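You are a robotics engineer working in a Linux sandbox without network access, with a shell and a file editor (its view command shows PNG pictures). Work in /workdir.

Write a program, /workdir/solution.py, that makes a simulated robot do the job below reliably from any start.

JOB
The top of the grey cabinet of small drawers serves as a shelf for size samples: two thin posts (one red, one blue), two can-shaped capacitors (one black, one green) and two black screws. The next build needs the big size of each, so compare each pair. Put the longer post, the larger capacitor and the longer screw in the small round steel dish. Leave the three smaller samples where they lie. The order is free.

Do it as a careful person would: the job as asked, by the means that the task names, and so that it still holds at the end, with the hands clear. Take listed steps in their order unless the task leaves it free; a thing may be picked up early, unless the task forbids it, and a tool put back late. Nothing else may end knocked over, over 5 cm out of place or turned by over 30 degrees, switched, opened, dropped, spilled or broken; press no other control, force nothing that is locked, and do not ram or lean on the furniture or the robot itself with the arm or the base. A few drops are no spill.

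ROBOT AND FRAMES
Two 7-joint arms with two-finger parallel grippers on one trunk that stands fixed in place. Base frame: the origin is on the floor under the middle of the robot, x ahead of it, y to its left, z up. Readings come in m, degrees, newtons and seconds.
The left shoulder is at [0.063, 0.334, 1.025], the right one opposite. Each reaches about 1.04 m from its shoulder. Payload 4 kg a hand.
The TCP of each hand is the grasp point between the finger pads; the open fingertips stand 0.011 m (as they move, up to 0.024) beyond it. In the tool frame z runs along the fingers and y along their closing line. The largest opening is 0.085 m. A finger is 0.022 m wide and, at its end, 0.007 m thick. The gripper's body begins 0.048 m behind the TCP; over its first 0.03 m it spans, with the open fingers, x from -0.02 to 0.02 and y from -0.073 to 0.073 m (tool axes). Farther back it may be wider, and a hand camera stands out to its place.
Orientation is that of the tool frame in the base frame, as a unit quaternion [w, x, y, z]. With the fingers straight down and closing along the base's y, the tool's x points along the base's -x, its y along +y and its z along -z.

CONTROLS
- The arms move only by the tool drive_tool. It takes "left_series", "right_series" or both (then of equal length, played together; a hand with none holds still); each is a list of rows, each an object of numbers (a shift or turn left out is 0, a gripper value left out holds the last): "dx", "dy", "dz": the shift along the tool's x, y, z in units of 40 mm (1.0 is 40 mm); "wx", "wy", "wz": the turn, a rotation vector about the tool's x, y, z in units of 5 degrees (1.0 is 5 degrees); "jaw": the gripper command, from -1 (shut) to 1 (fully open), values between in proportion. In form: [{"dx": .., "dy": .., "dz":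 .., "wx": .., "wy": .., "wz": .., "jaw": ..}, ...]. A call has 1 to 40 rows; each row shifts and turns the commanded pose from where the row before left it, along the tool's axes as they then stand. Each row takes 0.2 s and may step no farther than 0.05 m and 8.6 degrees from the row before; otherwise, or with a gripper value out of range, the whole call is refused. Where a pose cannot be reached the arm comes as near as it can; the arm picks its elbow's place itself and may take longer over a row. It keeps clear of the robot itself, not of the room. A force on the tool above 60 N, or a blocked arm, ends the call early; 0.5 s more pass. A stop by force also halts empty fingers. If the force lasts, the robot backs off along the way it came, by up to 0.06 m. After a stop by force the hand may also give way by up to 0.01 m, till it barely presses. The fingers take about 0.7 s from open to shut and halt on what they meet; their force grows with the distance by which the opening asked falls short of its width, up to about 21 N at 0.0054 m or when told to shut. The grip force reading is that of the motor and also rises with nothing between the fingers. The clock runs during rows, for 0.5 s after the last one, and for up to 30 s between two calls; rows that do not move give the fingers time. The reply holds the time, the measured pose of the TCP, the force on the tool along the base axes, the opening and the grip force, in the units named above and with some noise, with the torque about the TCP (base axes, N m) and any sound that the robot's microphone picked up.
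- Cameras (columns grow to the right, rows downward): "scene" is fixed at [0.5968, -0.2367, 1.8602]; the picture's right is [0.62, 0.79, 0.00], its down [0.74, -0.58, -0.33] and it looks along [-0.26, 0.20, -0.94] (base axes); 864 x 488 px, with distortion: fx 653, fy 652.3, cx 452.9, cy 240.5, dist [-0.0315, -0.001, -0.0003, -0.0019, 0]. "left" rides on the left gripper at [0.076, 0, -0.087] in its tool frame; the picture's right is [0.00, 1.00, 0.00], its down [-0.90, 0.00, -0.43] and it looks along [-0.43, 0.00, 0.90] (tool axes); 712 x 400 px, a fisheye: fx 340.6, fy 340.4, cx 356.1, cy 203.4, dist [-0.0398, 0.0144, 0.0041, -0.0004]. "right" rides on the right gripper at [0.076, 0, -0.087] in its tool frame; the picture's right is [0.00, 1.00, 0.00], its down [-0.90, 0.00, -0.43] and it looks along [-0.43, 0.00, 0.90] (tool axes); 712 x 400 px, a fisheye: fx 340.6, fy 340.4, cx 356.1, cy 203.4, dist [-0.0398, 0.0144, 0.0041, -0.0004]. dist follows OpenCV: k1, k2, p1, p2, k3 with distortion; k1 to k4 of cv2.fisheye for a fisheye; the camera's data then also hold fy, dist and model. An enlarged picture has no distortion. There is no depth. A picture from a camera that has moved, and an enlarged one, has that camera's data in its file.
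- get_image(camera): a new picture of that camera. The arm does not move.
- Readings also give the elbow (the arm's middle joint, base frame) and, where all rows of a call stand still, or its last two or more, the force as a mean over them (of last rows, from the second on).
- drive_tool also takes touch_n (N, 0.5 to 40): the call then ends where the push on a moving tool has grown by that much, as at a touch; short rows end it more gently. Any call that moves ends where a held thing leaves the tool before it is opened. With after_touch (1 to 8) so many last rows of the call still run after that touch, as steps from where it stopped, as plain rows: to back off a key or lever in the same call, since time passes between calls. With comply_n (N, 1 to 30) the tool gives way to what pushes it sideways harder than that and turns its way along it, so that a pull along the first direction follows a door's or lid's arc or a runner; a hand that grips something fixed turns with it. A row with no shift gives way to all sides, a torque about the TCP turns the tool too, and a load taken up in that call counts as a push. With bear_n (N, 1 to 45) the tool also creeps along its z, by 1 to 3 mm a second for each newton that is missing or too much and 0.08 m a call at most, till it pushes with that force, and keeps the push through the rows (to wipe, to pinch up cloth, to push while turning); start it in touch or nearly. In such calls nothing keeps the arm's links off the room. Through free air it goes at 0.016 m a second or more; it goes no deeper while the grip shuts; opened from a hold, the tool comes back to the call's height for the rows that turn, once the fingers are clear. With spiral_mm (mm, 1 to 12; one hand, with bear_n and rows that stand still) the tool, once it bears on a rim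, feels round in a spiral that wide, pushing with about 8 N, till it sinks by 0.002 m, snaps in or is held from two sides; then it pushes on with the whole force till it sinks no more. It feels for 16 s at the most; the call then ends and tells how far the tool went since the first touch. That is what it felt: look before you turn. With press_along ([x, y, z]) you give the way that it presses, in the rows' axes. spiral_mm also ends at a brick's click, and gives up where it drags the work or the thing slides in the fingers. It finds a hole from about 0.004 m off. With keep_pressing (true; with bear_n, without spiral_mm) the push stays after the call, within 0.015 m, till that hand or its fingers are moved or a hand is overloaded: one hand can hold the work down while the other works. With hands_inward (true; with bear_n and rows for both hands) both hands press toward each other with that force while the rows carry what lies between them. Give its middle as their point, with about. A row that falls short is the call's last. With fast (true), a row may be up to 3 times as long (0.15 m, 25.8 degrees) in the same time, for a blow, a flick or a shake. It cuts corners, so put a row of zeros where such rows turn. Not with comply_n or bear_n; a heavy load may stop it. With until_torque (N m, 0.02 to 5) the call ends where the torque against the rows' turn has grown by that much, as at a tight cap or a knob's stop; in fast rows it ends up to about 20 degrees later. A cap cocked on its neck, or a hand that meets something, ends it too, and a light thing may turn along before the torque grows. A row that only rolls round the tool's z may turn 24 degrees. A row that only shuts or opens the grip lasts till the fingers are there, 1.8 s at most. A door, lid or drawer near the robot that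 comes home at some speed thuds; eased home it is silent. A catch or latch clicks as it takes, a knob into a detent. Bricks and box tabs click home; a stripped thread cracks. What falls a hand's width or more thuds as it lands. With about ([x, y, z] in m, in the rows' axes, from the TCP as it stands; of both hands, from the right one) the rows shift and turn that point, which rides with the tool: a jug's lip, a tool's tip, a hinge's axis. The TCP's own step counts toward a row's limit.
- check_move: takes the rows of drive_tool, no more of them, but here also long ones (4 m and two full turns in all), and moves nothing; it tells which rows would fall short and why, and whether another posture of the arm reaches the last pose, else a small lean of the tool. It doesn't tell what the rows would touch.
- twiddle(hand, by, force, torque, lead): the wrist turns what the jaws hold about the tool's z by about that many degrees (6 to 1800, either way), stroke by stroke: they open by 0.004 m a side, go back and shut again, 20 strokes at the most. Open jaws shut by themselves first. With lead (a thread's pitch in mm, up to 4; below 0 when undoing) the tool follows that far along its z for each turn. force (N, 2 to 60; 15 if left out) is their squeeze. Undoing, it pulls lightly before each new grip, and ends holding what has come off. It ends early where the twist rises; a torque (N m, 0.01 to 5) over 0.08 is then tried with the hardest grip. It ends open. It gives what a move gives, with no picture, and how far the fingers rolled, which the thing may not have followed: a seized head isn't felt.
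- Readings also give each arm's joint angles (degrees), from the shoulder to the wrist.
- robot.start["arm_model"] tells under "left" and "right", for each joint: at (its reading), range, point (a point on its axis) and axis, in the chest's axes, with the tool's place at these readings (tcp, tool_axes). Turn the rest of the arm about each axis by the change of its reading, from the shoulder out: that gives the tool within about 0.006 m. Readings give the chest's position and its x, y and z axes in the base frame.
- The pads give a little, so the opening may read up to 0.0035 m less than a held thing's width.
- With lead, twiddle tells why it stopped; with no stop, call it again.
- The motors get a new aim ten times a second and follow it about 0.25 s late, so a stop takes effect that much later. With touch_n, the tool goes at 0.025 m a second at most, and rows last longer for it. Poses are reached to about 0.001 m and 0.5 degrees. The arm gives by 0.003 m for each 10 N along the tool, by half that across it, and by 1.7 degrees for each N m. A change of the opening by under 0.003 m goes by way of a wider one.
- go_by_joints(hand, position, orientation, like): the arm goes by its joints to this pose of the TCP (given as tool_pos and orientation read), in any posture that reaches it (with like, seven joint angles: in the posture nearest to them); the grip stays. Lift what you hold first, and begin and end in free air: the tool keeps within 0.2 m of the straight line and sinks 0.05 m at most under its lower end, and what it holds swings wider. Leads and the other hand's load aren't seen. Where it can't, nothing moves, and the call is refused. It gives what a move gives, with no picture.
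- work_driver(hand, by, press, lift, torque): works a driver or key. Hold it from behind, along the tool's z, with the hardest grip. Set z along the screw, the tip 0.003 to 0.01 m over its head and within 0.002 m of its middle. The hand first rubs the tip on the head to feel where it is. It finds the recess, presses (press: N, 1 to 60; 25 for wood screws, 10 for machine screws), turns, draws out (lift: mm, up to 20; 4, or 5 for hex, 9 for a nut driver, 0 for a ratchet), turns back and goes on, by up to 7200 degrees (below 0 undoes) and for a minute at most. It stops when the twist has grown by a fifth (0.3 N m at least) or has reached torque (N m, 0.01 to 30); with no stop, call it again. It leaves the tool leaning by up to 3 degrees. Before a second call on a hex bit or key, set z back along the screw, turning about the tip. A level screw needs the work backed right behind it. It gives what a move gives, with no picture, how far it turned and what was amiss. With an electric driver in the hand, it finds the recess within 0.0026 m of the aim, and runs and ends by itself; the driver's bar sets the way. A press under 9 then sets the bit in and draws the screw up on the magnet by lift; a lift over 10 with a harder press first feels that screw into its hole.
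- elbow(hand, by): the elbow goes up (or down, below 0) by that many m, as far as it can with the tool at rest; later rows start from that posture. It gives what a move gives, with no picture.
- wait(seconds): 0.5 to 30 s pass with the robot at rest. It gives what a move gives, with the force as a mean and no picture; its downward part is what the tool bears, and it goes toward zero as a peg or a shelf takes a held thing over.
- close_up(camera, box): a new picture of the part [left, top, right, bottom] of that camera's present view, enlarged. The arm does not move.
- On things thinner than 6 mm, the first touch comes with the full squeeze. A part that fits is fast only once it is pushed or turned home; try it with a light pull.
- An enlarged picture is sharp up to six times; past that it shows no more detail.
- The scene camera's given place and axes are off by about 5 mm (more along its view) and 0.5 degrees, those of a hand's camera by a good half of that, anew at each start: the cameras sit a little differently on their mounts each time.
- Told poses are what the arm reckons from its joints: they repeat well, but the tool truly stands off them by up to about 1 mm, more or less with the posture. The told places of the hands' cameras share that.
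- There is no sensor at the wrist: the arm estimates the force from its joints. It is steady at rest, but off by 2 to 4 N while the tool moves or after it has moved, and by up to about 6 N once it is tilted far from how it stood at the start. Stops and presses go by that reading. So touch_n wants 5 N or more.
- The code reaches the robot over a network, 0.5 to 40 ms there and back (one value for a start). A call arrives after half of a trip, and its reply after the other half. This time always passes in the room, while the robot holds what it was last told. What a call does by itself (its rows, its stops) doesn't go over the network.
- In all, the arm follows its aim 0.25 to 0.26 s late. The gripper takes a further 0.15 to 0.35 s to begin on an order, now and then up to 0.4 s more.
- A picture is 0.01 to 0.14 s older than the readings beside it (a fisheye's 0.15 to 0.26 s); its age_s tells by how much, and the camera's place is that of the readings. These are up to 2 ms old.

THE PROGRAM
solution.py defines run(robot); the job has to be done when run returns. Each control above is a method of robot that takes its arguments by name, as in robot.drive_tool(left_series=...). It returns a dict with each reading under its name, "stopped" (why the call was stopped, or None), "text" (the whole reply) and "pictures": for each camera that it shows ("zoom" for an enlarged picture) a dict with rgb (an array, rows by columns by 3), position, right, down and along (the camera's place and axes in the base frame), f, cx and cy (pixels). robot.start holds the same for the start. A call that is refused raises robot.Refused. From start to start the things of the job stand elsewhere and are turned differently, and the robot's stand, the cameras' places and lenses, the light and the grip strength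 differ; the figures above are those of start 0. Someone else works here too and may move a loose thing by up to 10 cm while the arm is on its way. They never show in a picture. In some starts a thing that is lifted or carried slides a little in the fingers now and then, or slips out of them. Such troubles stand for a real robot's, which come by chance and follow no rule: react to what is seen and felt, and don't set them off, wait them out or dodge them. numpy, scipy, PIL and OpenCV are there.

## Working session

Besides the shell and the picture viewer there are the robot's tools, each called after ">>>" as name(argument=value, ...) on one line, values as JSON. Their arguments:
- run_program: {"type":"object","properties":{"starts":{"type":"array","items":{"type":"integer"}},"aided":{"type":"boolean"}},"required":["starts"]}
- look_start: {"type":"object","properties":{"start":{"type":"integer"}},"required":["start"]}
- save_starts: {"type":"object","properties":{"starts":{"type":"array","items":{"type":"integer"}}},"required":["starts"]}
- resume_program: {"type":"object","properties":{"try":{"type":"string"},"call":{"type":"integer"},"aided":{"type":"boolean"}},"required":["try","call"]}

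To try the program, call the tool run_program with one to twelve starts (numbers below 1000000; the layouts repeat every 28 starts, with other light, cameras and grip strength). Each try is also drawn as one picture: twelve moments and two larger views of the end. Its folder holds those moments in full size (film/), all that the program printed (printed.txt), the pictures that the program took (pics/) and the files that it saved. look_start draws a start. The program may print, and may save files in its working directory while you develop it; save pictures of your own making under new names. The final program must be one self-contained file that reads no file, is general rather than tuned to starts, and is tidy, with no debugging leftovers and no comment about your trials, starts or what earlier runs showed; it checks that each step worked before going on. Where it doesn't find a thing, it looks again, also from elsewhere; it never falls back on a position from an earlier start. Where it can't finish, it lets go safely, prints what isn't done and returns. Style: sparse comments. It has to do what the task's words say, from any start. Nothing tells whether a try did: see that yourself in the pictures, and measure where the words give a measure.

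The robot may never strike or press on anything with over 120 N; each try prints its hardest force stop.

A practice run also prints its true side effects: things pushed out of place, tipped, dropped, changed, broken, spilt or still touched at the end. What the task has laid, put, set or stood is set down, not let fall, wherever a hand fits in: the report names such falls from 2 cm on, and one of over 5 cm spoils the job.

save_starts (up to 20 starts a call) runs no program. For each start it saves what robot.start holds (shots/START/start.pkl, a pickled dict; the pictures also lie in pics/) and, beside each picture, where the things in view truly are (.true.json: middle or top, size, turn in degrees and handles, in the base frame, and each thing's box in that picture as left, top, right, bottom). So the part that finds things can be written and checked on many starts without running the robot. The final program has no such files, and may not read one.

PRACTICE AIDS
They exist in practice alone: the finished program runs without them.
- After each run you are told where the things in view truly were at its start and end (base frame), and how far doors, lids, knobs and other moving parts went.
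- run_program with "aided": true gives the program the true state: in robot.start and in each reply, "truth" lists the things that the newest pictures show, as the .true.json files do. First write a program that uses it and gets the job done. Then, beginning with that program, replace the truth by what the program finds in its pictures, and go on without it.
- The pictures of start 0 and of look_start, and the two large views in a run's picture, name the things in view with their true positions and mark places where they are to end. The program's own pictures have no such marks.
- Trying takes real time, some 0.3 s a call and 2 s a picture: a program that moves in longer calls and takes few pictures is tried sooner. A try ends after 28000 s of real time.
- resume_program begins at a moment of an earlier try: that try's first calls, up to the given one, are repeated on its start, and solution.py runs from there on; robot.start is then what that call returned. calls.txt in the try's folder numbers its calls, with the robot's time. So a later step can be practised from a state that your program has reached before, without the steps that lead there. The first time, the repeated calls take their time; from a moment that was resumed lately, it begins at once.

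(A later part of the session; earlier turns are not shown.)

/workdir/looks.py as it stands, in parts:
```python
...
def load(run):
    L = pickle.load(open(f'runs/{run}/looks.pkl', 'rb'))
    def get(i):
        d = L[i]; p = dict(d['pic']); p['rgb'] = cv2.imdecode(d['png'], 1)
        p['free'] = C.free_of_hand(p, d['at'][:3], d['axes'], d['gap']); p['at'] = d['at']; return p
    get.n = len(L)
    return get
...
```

View /tmp/sheet.png

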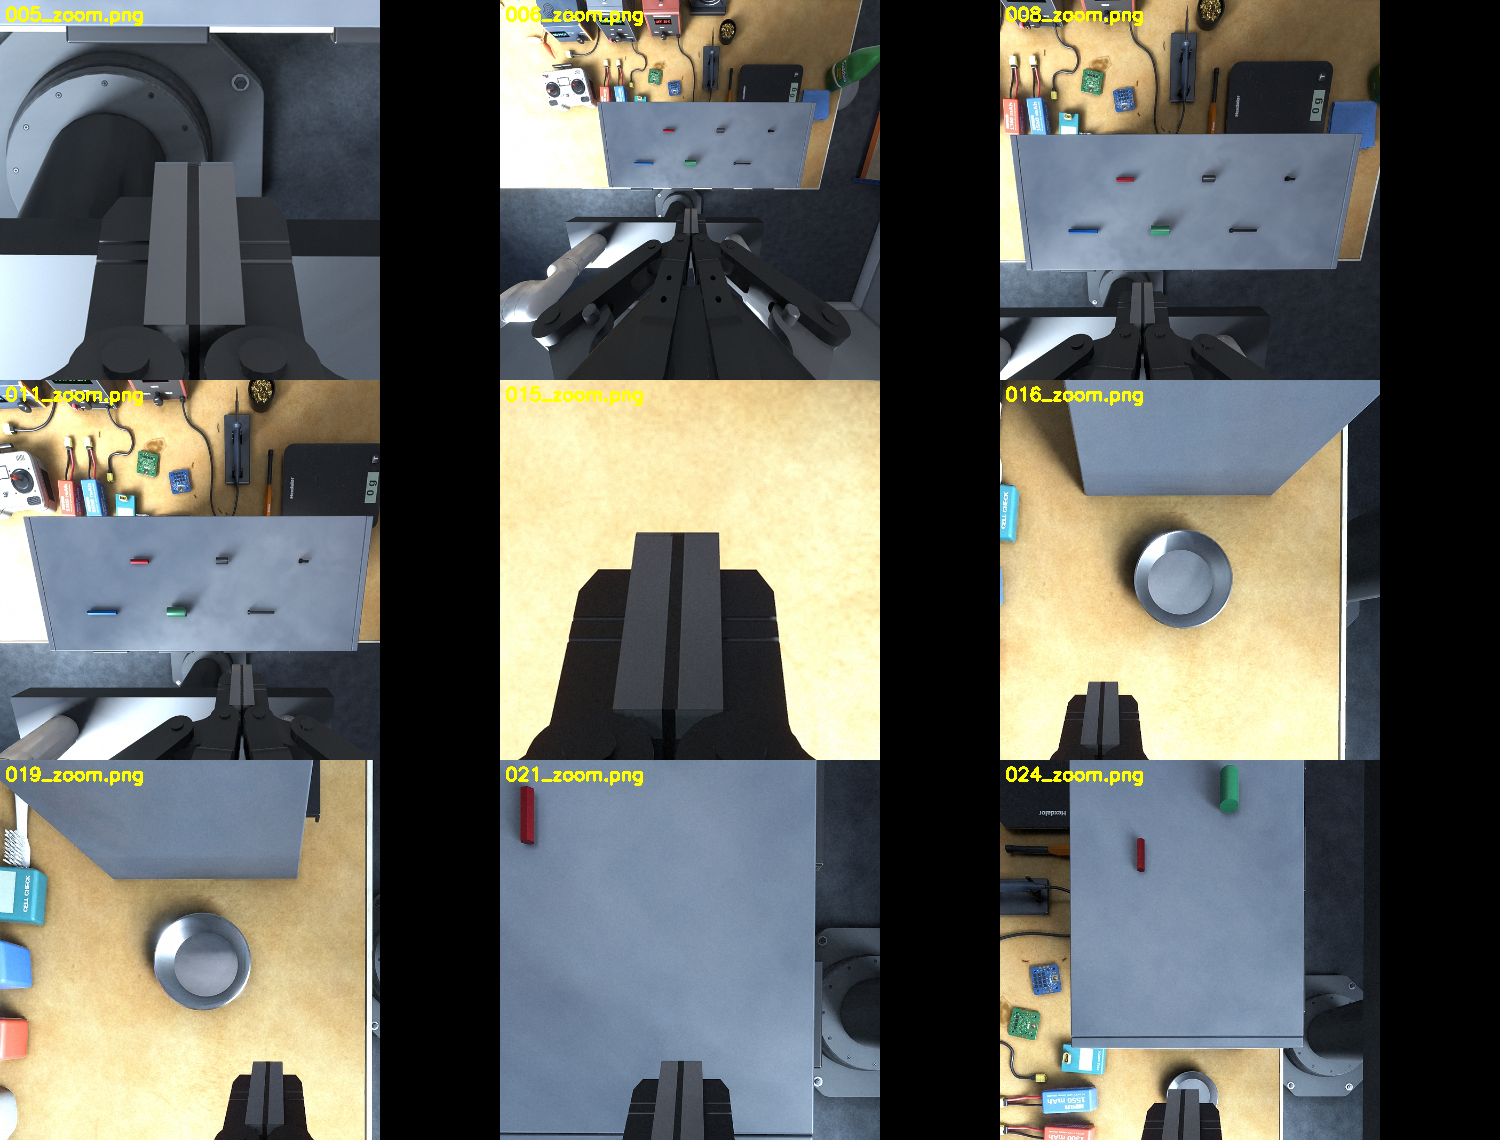

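```bash
cd /workdir; ls runs/025_start52/film; python3 - <<'E'
import json
for n in ('011','015','016','019','021','024'):
    j=json.load(open(f'runs/025_start52/pics/{n}_zoom.json')); print(n,{k:j[k] for k in j if k in('position','along','age_s','time_s')})
E
cat p3_arm.py
```

```text
00_0s.png
01_26s.png
02_45s.png
03_73s.png
04_99s.png
05_133s.png
06_160s.png
07_206s.png
08_265s.png
09_330s.png
10_390s.png
11_472s.png
011 {'position': [0.4697, -0.2013, 1.3278], 'along': [-0.2331, 0.002, -0.9725], 'age_s': 0.25}
015 {'position': [0.529, 0.1773, 1.0294], 'along': [-0.0018, 0.0112, -0.9999], 'age_s': 0.164}
016 {'position': [0.529, 0.1773, 1.0295], 'along': [-0.0017, 0.0112, -0.9999], 'age_s': 0.167}
019 {'position': [0.4103, 0.176, 1.0311], 'along': [-0.0011, 0.0115, -0.9999], 'age_s': 0.176}
021 {'position': [0.4395, -0.0047, 1.2245], 'along': [-0.001, 0.0076, -1.0], 'age_s': 0.189}
024 {'position': [0.4671, 0.0531, 1.2801], 'along': [0.0038, 0.0101, -1.0], 'age_s': 0.174}


# ---------------------------------------------------------------- arms

class Arm:
    def __init__(self, robot, side):
        self.robot, self.side = robot, side
        start = robot.start
        model = start['arm_model'][side]
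        joints = np.array(model['point'])
        self.shoulder = np.array(start['chest position']) + joints[1] @ np.array(start['chest axes'])
        self.upper = np.linalg.norm(joints[3] - joints[1])
        self.fore = np.linalg.norm(joints[5] - joints[3])
        self.hand = np.linalg.norm(model['tcp'] - joints[5]) + TIP
        self.tangled = False
        self.read(start)
        self.home, self.posture = self.at, [float(v) for v in start[side + '_joint angles']]
        self.lens = start['pictures'][side]
        self.mount = {k: self.axes.T @ self.lens[k] for k in ('right', 'down', 'along')}
        self.eye = self.axes.T @ (self.lens['position'] - self.at[:3])
        self.offset = None

    def read(self, reply):
        w, x, y, z = reply[self.side + '_orientation']
        self.axes = Rotation.from_quat([x, y, z, w]).as_matrix()
        back = -self.axes[:, 2]
        lean = unit(heading(back)) * np.degrees(np.arccos(np.clip(back[2], -1, 1)))
        tip = reply[self.side + '_tool_pos'] - TIP * back
        self.at = self.unwound(np.array([*tip, heading(tilt(lean).T @ self.axes[:, 0]), *lean]))
        self.gap = reply[self.side + '_grip_width']
        self.tangled |= abs(reply[self.side + '_joint angles'][2]) > 80

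    @property
    def holding(self):
        return self.gap > 0.0012

    def twist(self, pose):
        return wrap(pose[3] - heading(pose[:2] - self.shoulder[:2]))

    def unwound(self, pose):
        return np.array([*pose[:3], heading(pose[:2] - self.shoulder[:2]) + self.twist(pose), *pose[4:]])

    def stance(self, xy, z, yaw, lean):
        """The pose with the lowest edge of the pads at (xy, z); with a positive lean the camera is on top."""
        pose = np.array([xy[0], xy[1], z, yaw, *(-unit(yaw) * lean)])
        pose[:3] += np.sign(lean) * PAD * axes(pose)[:, 0]
        return self.unwound(pose)

    def reaches(self, pose):
        """Whether the pose lies within the joints' ranges with the elbow up."""
        z = axes(pose)[:, 2]
        span = pose[:3] - self.hand * z - self.shoulder
        d = np.linalg.norm(span)
        if not 0.31 < d < self.upper + self.fore - 0.012 or abs(self.twist(pose)) > 140:
            return False
        along = (self.upper**2 - self.fore**2 + d * d) / (2 * d)
        side = UP - span * span[2] / d**2
        elbow = span / d * along + side / np.linalg.norm(side) * np.sqrt(self.upper**2 - along**2)
        return (span - elbow) @ z / self.fore > np.cos(np.radians(112))

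    def drawn_in(self, pose):
        """The pose, set upright and moved toward the shoulder as far as it takes to bring it within reach."""
        change = np.array([*(0.2 * unit(heading(self.shoulder - pose[:3]))), 0, 0, *-pose[4:]])
        return next(filter(self.reaches, np.linspace(pose, pose + change, 15)), pose)

    def rows(self, way, step):
        rows, here = [], self.at
        for goal in way:
            n = int(max(np.linalg.norm(goal[:3] - here[:3]) / step, np.linalg.norm(goal[3:] - here[3:]) / 7)) + 1
            line = np.linspace(here, goal, n + 1)
            for a, b in zip(line, line[1:]):
                old, new = axes(a), axes(b)
                shift = old.T @ (b[:3] - a[:3] - TIP * (new[:, 2] - old[:, 2])) / 0.04
                turn = Rotation.from_matrix(old.T @ new).as_rotvec(degrees=True) / 5
                rows.append(dict(zip(('dx', 'dy', 'dz', 'wx', 'wy', 'wz'), map(float, (*shift, *turn)))))
            here = goal
        return rows

    def move(self, *way, step=0.035, gap=None, **options):
        """Go through the poses in straight lines; returns why it was stopped, if it was."""
        rows, held = self.rows(way, step), self.holding
        if gap is not None:
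            rows = rows or [{}]
            rows[0]['jaw'] = float(np.clip(2 * gap / STROKE - 1, -1, 1))
        if way:
            rows += [{}, {}]
        for k in range(0, len(rows), 40):
            reply = self.robot.drive_tool(**{self.side + '_series': rows[k:k + 40]}, **options)
            self.read(reply)
            if 'out of reach' in reply['text']:
                self.tangled = True
                raise Trouble(f'the {self.side} arm fell short of its aim')
            if reply['stopped'] and 'left the tool' in reply['stopped'] and not held:   # late word of an earlier loss
                return self.move(*way, step=step, gap=gap, **options)
            if reply['stopped']:
                return reply['stopped']
        return None

    def swing(self, pose):
        """Go by the joints, in free air, into the posture most like that of the start."""
        tool = axes(pose)
        x, y, z, w = map(float, Rotation.from_matrix(tool).as_quat())
        self.tangled = False
        self.read(self.robot.go_by_joints(hand=self.side, position=(pose[:3] - TIP * tool[:, 2]).tolist(),
                                          orientation=[w, x, y, z], like=self.posture))

    def rise(self, dz):
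        return self.move(raised(self.at, dz), step=0.01)

    def back_off(self, dz):
        return self.move(raised(self.at, 0.002), backed(raised(self.at, 0.002), dz - 0.002), step=0.01)

    def feel(self, pose):
        """Creep toward the pose; whether something was touched on the way."""
        return bool(self.move(pose, step=0.002, touch_n=5))

    def look(self, points):
        """An enlarged picture of the points, with the hand's own outline marked."""
        camera = dict(self.lens, position=self.at[:3] + self.axes @ self.eye,
                      **{k: self.axes @ v for k, v in self.mount.items()})
        pixels, size = project(camera, points), np.array(self.lens['rgb'].shape[1::-1])
        low = np.clip(pixels.min(0), 0, size - 60)
        box = [int(v) for v in (*low, *np.clip(pixels.max(0), low + 60, size))]
        pic = dict(self.robot.close_up(camera=self.side, box=box)['pictures']['zoom'])
        if self.offset is not None:
            pic['position'] = pic['position'] - self.axes @ self.offset
        pic['free'] = free_of_hand(pic, self.at[:3], self.axes, self.gap)
        return pic

    def view(self, xy, z, half):
        return TopView(self.look(square(xy, z, half)), xy, z, half, 0.0003 if half < 0.08 else 0.0004)

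    def calibrate(self):
        """Correct the hand camera's place by the shut fingertips."""
        if self.offset is None and not self.holding:
            tips = vertices(np.array([[0.0, -0.022, -0.025], [PAD, 0.022, 0.025]]))
            pic = self.look(self.at[:3] + tips @ self.axes.T)
            self.offset = fingertip_offset(pic, self.at[:3], self.axes)
```

>>> run_program(starts=[56,57,58,59,60,61])

```text
start 56: the program ran to its end; ended at 141 s after 85 calls; force stops 0; side effects: none; picture: runs/026_start56/film.png
truly, at the start (base frame, m): long standoff middle [0.491, -0.078, 1.053], turned -90.0 degrees; steel parts dish middle [0.532, 0.2, 0.759], turned 26.0 degrees; large capacitor middle [0.492, -0.171, 1.056], turned -90.0 degrees; long screw middle [0.491, -0.274, 1.053], turned -90.0 degrees; SKIDS drawer middle [0.514, -0.055, 0.999], slid to 0.0 (shut 0.0, open 0.125); small capacitor middle [0.551, -0.227, 1.054], turned -90.0 degrees; FERRITES drawer middle [0.514, -0.249, 0.999], slid to 0.0 (shut 0.0, open 0.125); plug cover middle [0.46, -0.34, 0.985], turned -100.0 degrees; short standoff middle [0.551, -0.13, 1.053], turned -90.0 degrees; SPACERS drawer middle [0.514, -0.152, 0.999], slid to 0.0 (shut 0.0, open 0.125); plug cover middle [0.486, -0.338, 0.985], turned -80.0 degrees; PLUG CAPS drawer middle [0.514, -0.346, 0.999], slid to 0.0 (shut 0.0, open 0.125); CAPS 470 drawer middle [0.514, -0.055, 0.926], slid to 0.0 (shut 0.0, open 0.125); WASHERS drawer middle [0.514, -0.249, 0.926], slid to 0.0 (shut 0.0, open 0.125); CAPS 1000 drawer middle [0.514, -0.152, 0.926], slid to 0.0 (shut 0.0, open 0.125); GROMMETS drawer middle [0.514, -0.346, 0.926], slid to 0.0 (shut 0.0, open 0.125)
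truly, at the end (base frame, m): long standoff middle [0.521, 0.199, 0.757], turned -90.0 degrees; steel parts dish middle [0.532, 0.2, 0.759], turned 26.0 degrees; large capacitor middle [0.532, 0.199, 0.76], turned -90.0 degrees; long screw middle [0.546, 0.201, 0.757], turned -89.0 degrees; plug cover middle [0.46, -0.34, 0.985], turned -100.0 degrees; PLUG CAPS drawer middle [0.514, -0.346, 0.999], slid to -0.0 (shut 0.0, open 0.125); short screw middle [0.551, -0.323, 1.053], turned -90.0 degrees; GROMMETS drawer middle [0.514, -0.346, 0.926], slid to 0.0 (shut 0.0, open 0.125); FERRITES drawer middle [0.514, -0.249, 0.999], slid to -0.0 (shut 0.0, open 0.125); small capacitor middle [0.551, -0.227, 1.054], turned -90.0 degrees; WASHERS drawer middle [0.514, -0.249, 0.926], slid to -0.0 (shut 0.0, open 0.125); POSTS 35 drawer middle [0.514, -0.346, 0.853], slid to 0.0 (shut 0.0, open 0.125); SPACERS drawer middle [0.514, -0.152, 0.999], slid to 0.0 (shut 0.0, open 0.125); short standoff middle [0.551, -0.13, 1.053], turned -90.0 degrees; small parts cabinet middle [0.52, -0.2, 0.9], turned -90.0 degrees; POSTS 20 drawer middle [0.514, -0.249, 0.853], slid to 0.0 (shut 0.0, open 0.125)
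truly, parts that move: SKIDS drawer slides from 0 (shut) to 125 (open) mm: 0 at the start, 0 to 0 on the way, 0 at the end; FERRITES drawer slides from 0 (shut) to 125 (open) mm: 0 at the start, 0 to 0 on the way, -0 at the end; SPACERS drawer slides from 0 (shut) to 125 (open) mm: 0 at the start, 0 to 0 on the way, 0 at the end; PLUG CAPS drawer slides from 0 (shut) to 125 (open) mm: 0 at the start, 0 to 0 on the way, -0 at the end; CAPS 470 drawer slides from 0 (shut) to 125 (open) mm: 0 at the start, 0 to 0 on the way, 0 at the end; WASHERS drawer slides from 0 (shut) to 125 (open) mm: 0 at the start, 0 to 0 on the way, -0 at the end; CAPS 1000 drawer slides from 0 (shut) to 125 (open) mm: 0 at the start, 0 to 0 on the way, 0 at the end; GROMMETS drawer slides from 0 (shut) to 125 (open) mm: 0 at the start, 0 to 0 on the way, 0 at the end
post: blue 37 x 6 mm against red 21 x 5 mm
screw: black 32 x 3 mm against black 11 x 3 mm
capacitor: green 22 x 10 mm against black 14 x 7 mm
all three are in the dish

start 57: the program ran to its end; ended at 168 s after 102 calls; force stops 0; side effects: none; picture: runs/026_start57/film.png
truly, at the start (base frame, m): long standoff middle [0.491, -0.028, 1.053], turned -90.0 degrees; steel parts dish middle [0.53, 0.245, 0.759], turned 178.0 degrees; large capacitor middle [0.492, -0.121, 1.056], turned -90.0 degrees; long screw middle [0.491, -0.224, 1.053], turned -90.0 degrees; ferrite ring middle [0.46, -0.184, 0.983], turned -84.0 degrees; small capacitor middle [0.551, -0.177, 1.054], turned -90.0 degrees; landing skid middle [0.46, 0.004, 0.984], turned -91.0 degrees; short standoff middle [0.551, -0.08, 1.053], turned -90.0 degrees; SPACERS drawer middle [0.514, -0.102, 0.999], slid to 0.0 (shut 0.0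, open 0.125); FERRITES drawer middle [0.514, -0.199, 0.999], slid to 0.0 (shut 0.0, open 0.125); SKIDS drawer middle [0.514, -0.005, 0.999], slid to 0.0 (shut 0.0, open 0.125); short screw middle [0.551, -0.273, 1.053], turned -90.0 degrees; plug cover middle [0.46, -0.29, 0.985], turned -100.0 degrees; PLUG CAPS drawer middle [0.514, -0.296, 0.999], slid to 0.0 (shut 0.0, open 0.125); CAPS 1000 drawer middle [0.514, -0.102, 0.926], slid to 0.0 (shut 0.0, open 0.125); WASHERS drawer middle [0.514, -0.199, 0.926], slid to 0.0 (shut 0.0, open 0.125)
truly, at the end (base frame, m): long standoff middle [0.518, 0.244, 0.757], turned -90.0 degrees; steel parts dish middle [0.53, 0.245, 0.759], turned 178.0 degrees; large capacitor middle [0.53, 0.243, 0.76], turned -90.0 degrees; long screw middle [0.542, 0.244, 0.757], turned -88.0 degrees; plug cover middle [0.46, -0.29, 0.985], turned -100.0 degrees; PLUG CAPS drawer middle [0.514, -0.296, 0.999], slid to 0.0 (shut 0.0, open 0.125); short screw middle [0.551, -0.273, 1.053], turned -90.0 degrees; GROMMETS drawer middle [0.514, -0.296, 0.926], slid to 0.0 (shut 0.0, open 0.125); ferrite ring middle [0.46, -0.184, 0.983], turned -84.0 degrees; FERRITES drawer middle [0.514, -0.199, 0.999], slid to 0.0 (shut 0.0, open 0.125); small capacitor middle [0.551, -0.177, 1.054], turned -90.0 degrees; POSTS 35 drawer middle [0.514, -0.296, 0.853], slid to 0.0 (shut 0.0, open 0.125); WASHERS drawer middle [0.514, -0.199, 0.926], slid to 0.0 (shut 0.0, open 0.125)
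truly, parts that move: SPACERS drawer slides from 0 (shut) to 125 (open) mm: 0 at the start, 0 to 0 on the way, 0 at the end; FERRITES drawer slides from 0 (shut) to 125 (open) mm: 0 at the start, 0 to 0 on the way, 0 at the end; SKIDS drawer slides from 0 (shut) to 125 (open) mm: 0 at the start, 0 to 0 on the way, 0 at the end; PLUG CAPS drawer slides from 0 (shut) to 125 (open) mm: 0 at the start, 0 to 0 on the way, 0 at the end; CAPS 1000 drawer slides from 0 (shut) to 125 (open) mm: 0 at the start, 0 to 0 on the way, 0 at the end; WASHERS drawer slides from 0 (shut) to 125 (open) mm: 0 at the start, 0 to 0 on the way, 0 at the end; CAPS 470 drawer slides from 0 (shut) to 125 (open) mm: 0 at the start, 0 to 0 on the way, 0 at the end; GROMMETS drawer slides from 0 (shut) to 125 (open) mm: 0 at the start, 0 to 0 on the way, 0 at the end
post: blue 37 x 6 mm against red 22 x 5 mm
screw: black 33 x 3 mm against black 11 x 3 mm
capacitor: green 23 x 11 mm against black 14 x 8 mm
the screw left the fingers
all three are in the dish

start 58: the program ran to its end; ended at 140 s after 85 calls; force stops 0; side effects: none; picture: runs/026_start58/film.png
truly, at the start (base frame, m): long standoff middle [0.491, 0.022, 1.053], turned -90.0 degrees; steel parts dish middle [0.441, 0.214, 0.759], turned -126.0 degrees; large capacitor middle [0.492, -0.071, 1.056], turned -90.0 degrees; long screw middle [0.491, -0.174, 1.053], turned -90.0 degrees; small capacitor middle [0.551, -0.127, 1.054], turned -90.0 degrees; ferrite ring middle [0.46, -0.134, 0.983], turned -84.0 degrees; short standoff middle [0.551, -0.03, 1.053], turned -90.0 degrees; short screw middle [0.551, -0.223, 1.053], turned -90.0 degrees; FERRITES drawer middle [0.514, -0.149, 0.999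], slid to 0.0 (shut 0.0, open 0.125); SPACERS drawer middle [0.514, -0.052, 0.999], slid to 0.0 (shut 0.0, open 0.125); SKIDS drawer middle [0.514, 0.045, 0.999], slid to 0.0 (shut 0.0, open 0.125); plug cover middle [0.46, -0.24, 0.985], turned -100.0 degrees; PLUG CAPS drawer middle [0.514, -0.246, 0.999], slid to 0.0 (shut 0.0, open 0.125); WASHERS drawer middle [0.514, -0.149, 0.926], slid to 0.0 (shut 0.0, open 0.125); CAPS 470 drawer middle [0.514, 0.045, 0.926], slid to 0.0 (shut 0.0, open 0.125); CAPS 1000 drawer middle [0.514, -0.052, 0.926], slid to 0.0 (shut 0.0, open 0.125)
truly, at the end (base frame, m): long standoff middle [0.427, 0.212, 0.757], turned -91.0 degrees; steel parts dish middle [0.441, 0.214, 0.759], turned -126.0 degrees; large capacitor middle [0.441, 0.213, 0.76], turned -90.0 degrees; long screw middle [0.454, 0.213, 0.757], turned -89.0 degrees; plug cover middle [0.46, -0.24, 0.985], turned -100.0 degrees; PLUG CAPS drawer middle [0.514, -0.246, 0.999], slid to 0.0 (shut 0.0, open 0.125); short screw middle [0.551, -0.223, 1.053], turned -90.0 degrees; GROMMETS drawer middle [0.514, -0.246, 0.926], slid to 0.0 (shut 0.0, open 0.125); FERRITES drawer middle [0.514, -0.149, 0.999], slid to 0.0 (shut 0.0, open 0.125); ferrite ring middle [0.46, -0.134, 0.983], turned -84.0 degrees; small capacitor middle [0.551, -0.127, 1.054], turned -90.0 degrees; POSTS 35 drawer middle [0.514, -0.246, 0.853], slid to 0.0 (shut 0.0, open 0.125)
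truly, parts that move: FERRITES drawer slides from 0 (shut) to 125 (open) mm: 0 at the start, 0 to 0 on the way, 0 at the end; SPACERS drawer slides from 0 (shut) to 125 (open) mm: 0 at the start, 0 to 0 on the way, 0 at the end; SKIDS drawer slides from 0 (shut) to 125 (open) mm: 0 at the start, 0 to 0 on the way, 0 at the end; PLUG CAPS drawer slides from 0 (shut) to 125 (open) mm: 0 at the start, 0 to 0 on the way, 0 at the end; WASHERS drawer slides from 0 (shut) to 125 (open) mm: 0 at the start, 0 to 0 on the way, 0 at the end; CAPS 470 drawer slides from 0 (shut) to 125 (open) mm: 0 at the start, 0 to 0 on the way, 0 at the end; CAPS 1000 drawer slides from 0 (shut) to 125 (open) mm: 0 at the start, 0 to 0 on the way, 0 at the end; GROMMETS drawer slides from 0 (shut) to 125 (open) mm: 0 at the start, 0 to 0 on the way, 0 at the end
post: blue 38 x 7 mm against red 21 x 5 mm
screw: black 33 x 3 mm against black 11 x 3 mm
capacitor: green 21 x 10 mm against black 14 x 7 mm
all three are in the dish

start 59: the program ran to its end; ended at 145 s after 85 calls; force stops 0; side effects: none; picture: runs/026_start59/film.png
truly, at the start (base frame, m): long standoff middle [0.441, -0.078, 1.053], turned -90.0 degrees; steel parts dish middle [0.383, 0.333, 0.759], turned -147.0 degrees; large capacitor middle [0.442, -0.171, 1.056], turned -90.0 degrees; long screw middle [0.441, -0.274, 1.053], turned -90.0 degrees; short standoff middle [0.501, -0.13, 1.053], turned -90.0 degrees; small capacitor middle [0.501, -0.227, 1.054], turned -90.0 degrees; SPACERS drawer middle [0.464, -0.151, 0.999], slid to 0.0 (shut 0.0, open 0.125); FERRITES drawer middle [0.464, -0.248, 0.999], slid to 0.0 (shut 0.0, open 0.125); landing skid middle [0.41, -0.046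, 0.984], turned -91.0 degrees; SKIDS drawer middle [0.464, -0.054, 0.999], slid to 0.0 (shut 0.0, open 0.125); short screw middle [0.501, -0.323, 1.053], turned -90.0 degrees; plug cover middle [0.41, -0.34, 0.985], turned -100.0 degrees; PLUG CAPS drawer middle [0.464, -0.345, 0.999], slid to 0.0 (shut 0.0, open 0.125); CAPS 1000 drawer middle [0.464, -0.151, 0.926], slid to 0.0 (shut 0.0, open 0.125); WASHERS drawer middle [0.464, -0.248, 0.926], slid to 0.0 (shut 0.0, open 0.125); CAPS 470 drawer middle [0.464, -0.054, 0.926], slid to 0.0 (shut 0.0, open 0.125)
truly, at the end (base frame, m): long standoff middle [0.371, 0.332, 0.757], turned -90.0 degrees; steel parts dish middle [0.384, 0.333, 0.759], turned -146.0 degrees; large capacitor middle [0.384, 0.331, 0.76], turned -90.0 degrees; long screw middle [0.396, 0.332, 0.757], turned -90.0 degrees; PLUG CAPS drawer middle [0.464, -0.346, 0.999], slid to 0.0 (shut 0.0, open 0.125); short screw middle [0.501, -0.323, 1.053], turned -90.0 degrees; GROMMETS drawer middle [0.464, -0.346, 0.926], slid to 0.0 (shut 0.0, open 0.125); FERRITES drawer middle [0.464, -0.249, 0.999], slid to 0.0 (shut 0.0, open 0.125); small capacitor middle [0.501, -0.227, 1.054], turned -90.0 degrees; WASHERS drawer middle [0.464, -0.249, 0.926], slid to 0.0 (shut 0.0, open 0.125); POSTS 35 drawer middle [0.464, -0.346, 0.853], slid to 0.0 (shut 0.0, open 0.125); SPACERS drawer middle [0.464, -0.152, 0.999], slid to 0.0 (shut 0.0, open 0.125); short standoff middle [0.501, -0.13, 1.053], turned -90.0 degrees; small parts cabinet middle [0.47, -0.2, 0.9], turned -90.0 degrees; POSTS 20 drawer middle [0.464, -0.249, 0.853], slid to 0.0 (shut 0.0, open 0.125); CAPS 1000 drawer middle [0.464, -0.152, 0.926], slid to 0.0 (shut 0.0, open 0.125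)
truly, parts that move: SPACERS drawer slides from 0 (shut) to 125 (open) mm: 0 at the start, 0 to 0 on the way, 0 at the end; FERRITES drawer slides from 0 (shut) to 125 (open) mm: 0 at the start, 0 to 0 on the way, 0 at the end; SKIDS drawer slides from 0 (shut) to 125 (open) mm: 0 at the start, 0 to 0 on the way, 0 at the end; PLUG CAPS drawer slides from 0 (shut) to 125 (open) mm: 0 at the start, 0 to 0 on the way, 0 at the end; CAPS 1000 drawer slides from 0 (shut) to 125 (open) mm: 0 at the start, 0 to 0 on the way, 0 at the end; WASHERS drawer slides from 0 (shut) to 125 (open) mm: 0 at the start, 0 to 0 on the way, 0 at the end; CAPS 470 drawer slides from 0 (shut) to 125 (open) mm: 0 at the start, 0 to 0 on the way, 0 at the end; GROMMETS drawer slides from 0 (shut) to 125 (open) mm: 0 at the start, 0 to 0 on the way, 0 at the end
post: blue 37 x 6 mm against red 22 x 5 mm
screw: black 32 x 3 mm against black 12 x 3 mm
capacitor: green 22 x 11 mm against black 16 x 7 mm
all three are in the dish

start 60: the program ran to its end; ended at 153 s after 94 calls; force stops 0; side effects: none; picture: runs/026_start60/film.png
truly, at the start (base frame, m): long standoff middle [0.491, -0.078, 1.053], turned -90.0 degrees; steel parts dish middle [0.435, 0.135, 0.759], turned -30.0 degrees; large capacitor middle [0.492, -0.171, 1.056], turned -90.0 degrees; long screw middle [0.491, -0.274, 1.053], turned -90.0 degrees; SKIDS drawer middle [0.514, -0.054, 0.999], slid to 0.0 (shut 0.0, open 0.125); short standoff middle [0.551, -0.13, 1.053], turned -90.0 degrees; small capacitor middle [0.551, -0.227, 1.054], turned -90.0 degrees; SPACERS drawer middle [0.514, -0.151, 0.999], slid to 0.0 (shut 0.0, open 0.125); FERRITES drawer middle [0.514, -0.248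, 0.999], slid to 0.0 (shut 0.0, open 0.125); short screw middle [0.551, -0.323, 1.053], turned -90.0 degrees; CAPS 470 drawer middle [0.514, -0.054, 0.926], slid to 0.0 (shut 0.0, open 0.125); plug cover middle [0.486, -0.338, 0.985], turned -80.0 degrees; PLUG CAPS drawer middle [0.514, -0.345, 0.999], slid to 0.0 (shut 0.0, open 0.125); CAPS 1000 drawer middle [0.514, -0.151, 0.926], slid to 0.0 (shut 0.0, open 0.125); WASHERS drawer middle [0.514, -0.248, 0.926], slid to 0.0 (shut 0.0, open 0.125); GROMMETS drawer middle [0.514, -0.345, 0.926], slid to 0.0 (shut 0.0, open 0.125)
truly, at the end (base frame, m): long standoff middle [0.423, 0.13, 0.757], turned -90.0 degrees; steel parts dish middle [0.435, 0.135, 0.759], turned -30.0 degrees; large capacitor middle [0.435, 0.132, 0.76], turned -90.0 degrees; long screw middle [0.448, 0.135, 0.757], turned -89.0 degrees; PLUG CAPS drawer middle [0.514, -0.346, 0.999], slid to 0.0 (shut 0.0, open 0.125); short screw middle [0.551, -0.323, 1.053], turned -90.0 degrees; GROMMETS drawer middle [0.514, -0.346, 0.926], slid to 0.0 (shut 0.0, open 0.125); FERRITES drawer middle [0.514, -0.249, 0.999], slid to 0.0 (shut 0.0, open 0.125); small capacitor middle [0.551, -0.227, 1.054], turned -90.0 degrees; WASHERS drawer middle [0.514, -0.249, 0.926], slid to 0.0 (shut 0.0, open 0.125); POSTS 35 drawer middle [0.514, -0.346, 0.853], slid to 0.0 (shut 0.0, open 0.125); SPACERS drawer middle [0.514, -0.152, 0.999], slid to 0.0 (shut 0.0, open 0.125); small parts cabinet middle [0.52, -0.2, 0.9], turned -90.0 degrees; POSTS 20 drawer middle [0.514, -0.249, 0.853], slid to 0.0 (shut 0.0, open 0.125); CAPS 1000 drawer middle [0.514, -0.152, 0.926], slid to 0.0 (shut 0.0, open 0.125); M3 x 16 drawer middle [0.514, -0.346, 0.78], slid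 to 0.0 (shut 0.0, open 0.125)
truly, parts that move: SKIDS drawer slides from 0 (shut) to 125 (open) mm: 0 at the start, 0 to 0 on the way, 0 at the end; SPACERS drawer slides from 0 (shut) to 125 (open) mm: 0 at the start, 0 to 0 on the way, 0 at the end; FERRITES drawer slides from 0 (shut) to 125 (open) mm: 0 at the start, 0 to 0 on the way, 0 at the end; CAPS 470 drawer slides from 0 (shut) to 125 (open) mm: 0 at the start, 0 to 0 on the way, 0 at the end; PLUG CAPS drawer slides from 0 (shut) to 125 (open) mm: 0 at the start, 0 to 0 on the way, 0 at the end; CAPS 1000 drawer slides from 0 (shut) to 125 (open) mm: 0 at the start, 0 to 0 on the way, 0 at the end; WASHERS drawer slides from 0 (shut) to 125 (open) mm: 0 at the start, 0 to 0 on the way, 0 at the end; GROMMETS drawer slides from 0 (shut) to 125 (open) mm: 0 at the start, 0 to 0 on the way, 0 at the end
post: blue 37 x 6 mm against red 21 x 5 mm
screw: black 33 x 3 mm against black 11 x 3 mm
capacitor: green 22 x 11 mm against black 14 x 7 mm
all three are in the dish

start 61: the program ran to its end; ended at 143 s after 85 calls; force stops 0; side effects: none; picture: runs/026_start61/film.png
truly, at the start (base frame, m): long standoff middle [0.491, -0.028, 1.053], turned -90.0 degrees; steel parts dish middle [0.453, 0.249, 0.759], turned 174.0 degrees; large capacitor middle [0.492, -0.121, 1.056], turned -90.0 degrees; long screw middle [0.491, -0.224, 1.053], turned -90.0 degrees; ferrite ring middle [0.46, -0.184, 0.983], turned -84.0 degrees; small capacitor middle [0.551, -0.177, 1.054], turned -90.0 degrees; FERRITES drawer middle [0.514, -0.199, 0.999], slid to 0.0 (shut 0.0, open 0.125); short standoff middle [0.551, -0.08, 1.053], turned -90.0 degrees; short screw middle [0.551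, -0.273, 1.053], turned -90.0 degrees; plug cover middle [0.46, -0.29, 0.985], turned -100.0 degrees; SPACERS drawer middle [0.514, -0.102, 0.999], slid to 0.0 (shut 0.0, open 0.125); SKIDS drawer middle [0.514, -0.005, 0.999], slid to 0.0 (shut 0.0, open 0.125); PLUG CAPS drawer middle [0.514, -0.296, 0.999], slid to 0.0 (shut 0.0, open 0.125); WASHERS drawer middle [0.514, -0.199, 0.926], slid to 0.0 (shut 0.0, open 0.125); CAPS 1000 drawer middle [0.514, -0.102, 0.926], slid to 0.0 (shut 0.0, open 0.125); CAPS 470 drawer middle [0.514, -0.005, 0.926], slid to 0.0 (shut 0.0, open 0.125)
truly, at the end (base frame, m): long standoff middle [0.44, 0.248, 0.757], turned -90.0 degrees; steel parts dish middle [0.453, 0.249, 0.759], turned 174.0 degrees; large capacitor middle [0.453, 0.248, 0.76], turned -90.0 degrees; long screw middle [0.466, 0.25, 0.757], turned -89.0 degrees; plug cover middle [0.46, -0.29, 0.985], turned -100.0 degrees; PLUG CAPS drawer middle [0.514, -0.296, 0.999], slid to 0.0 (shut 0.0, open 0.125); short screw middle [0.551, -0.273, 1.053], turned -90.0 degrees; GROMMETS drawer middle [0.514, -0.296, 0.926], slid to 0.0 (shut 0.0, open 0.125); ferrite ring middle [0.46, -0.184, 0.983], turned -84.0 degrees; FERRITES drawer middle [0.514, -0.199, 0.999], slid to 0.0 (shut 0.0, open 0.125); small capacitor middle [0.551, -0.177, 1.054], turned -90.0 degrees; POSTS 35 drawer middle [0.514, -0.296, 0.853], slid to 0.0 (shut 0.0, open 0.125); WASHERS drawer middle [0.514, -0.199, 0.926], slid to 0.0 (shut 0.0, open 0.125)
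truly, parts that move: FERRITES drawer slides from 0 (shut) to 125 (open) mm: 0 at the start, 0 to 0 on the way, 0 at the end; SPACERS drawer slides from 0 (shut) to 125 (open) mm: 0 at the start, 0 to 0 on the way, 0 at the end; SKIDS drawer slides from 0 (shut) to 125 (open) mm: 0 at the start, 0 to 0 on the way, 0 at the end; PLUG CAPS drawer slides from 0 (shut) to 125 (open) mm: 0 at the start, 0 to 0 on the way, 0 at the end; WASHERS drawer slides from 0 (shut) to 125 (open) mm: 0 at the start, 0 to 0 on the way, 0 at the end; CAPS 1000 drawer slides from 0 (shut) to 125 (open) mm: 0 at the start, 0 to 0 on the way, 0 at the end; CAPS 470 drawer slides from 0 (shut) to 125 (open) mm: 0 at the start, 0 to 0 on the way, 0 at the end; GROMMETS drawer slides from 0 (shut) to 125 (open) mm: 0 at the start, 0 to 0 on the way, 0 at the end
post: blue 37 x 6 mm against red 21 x 5 mm
screw: black 32 x 3 mm against black 12 x 3 mm
capacitor: green 22 x 11 mm against black 14 x 7 mm
all three are in the dish
```

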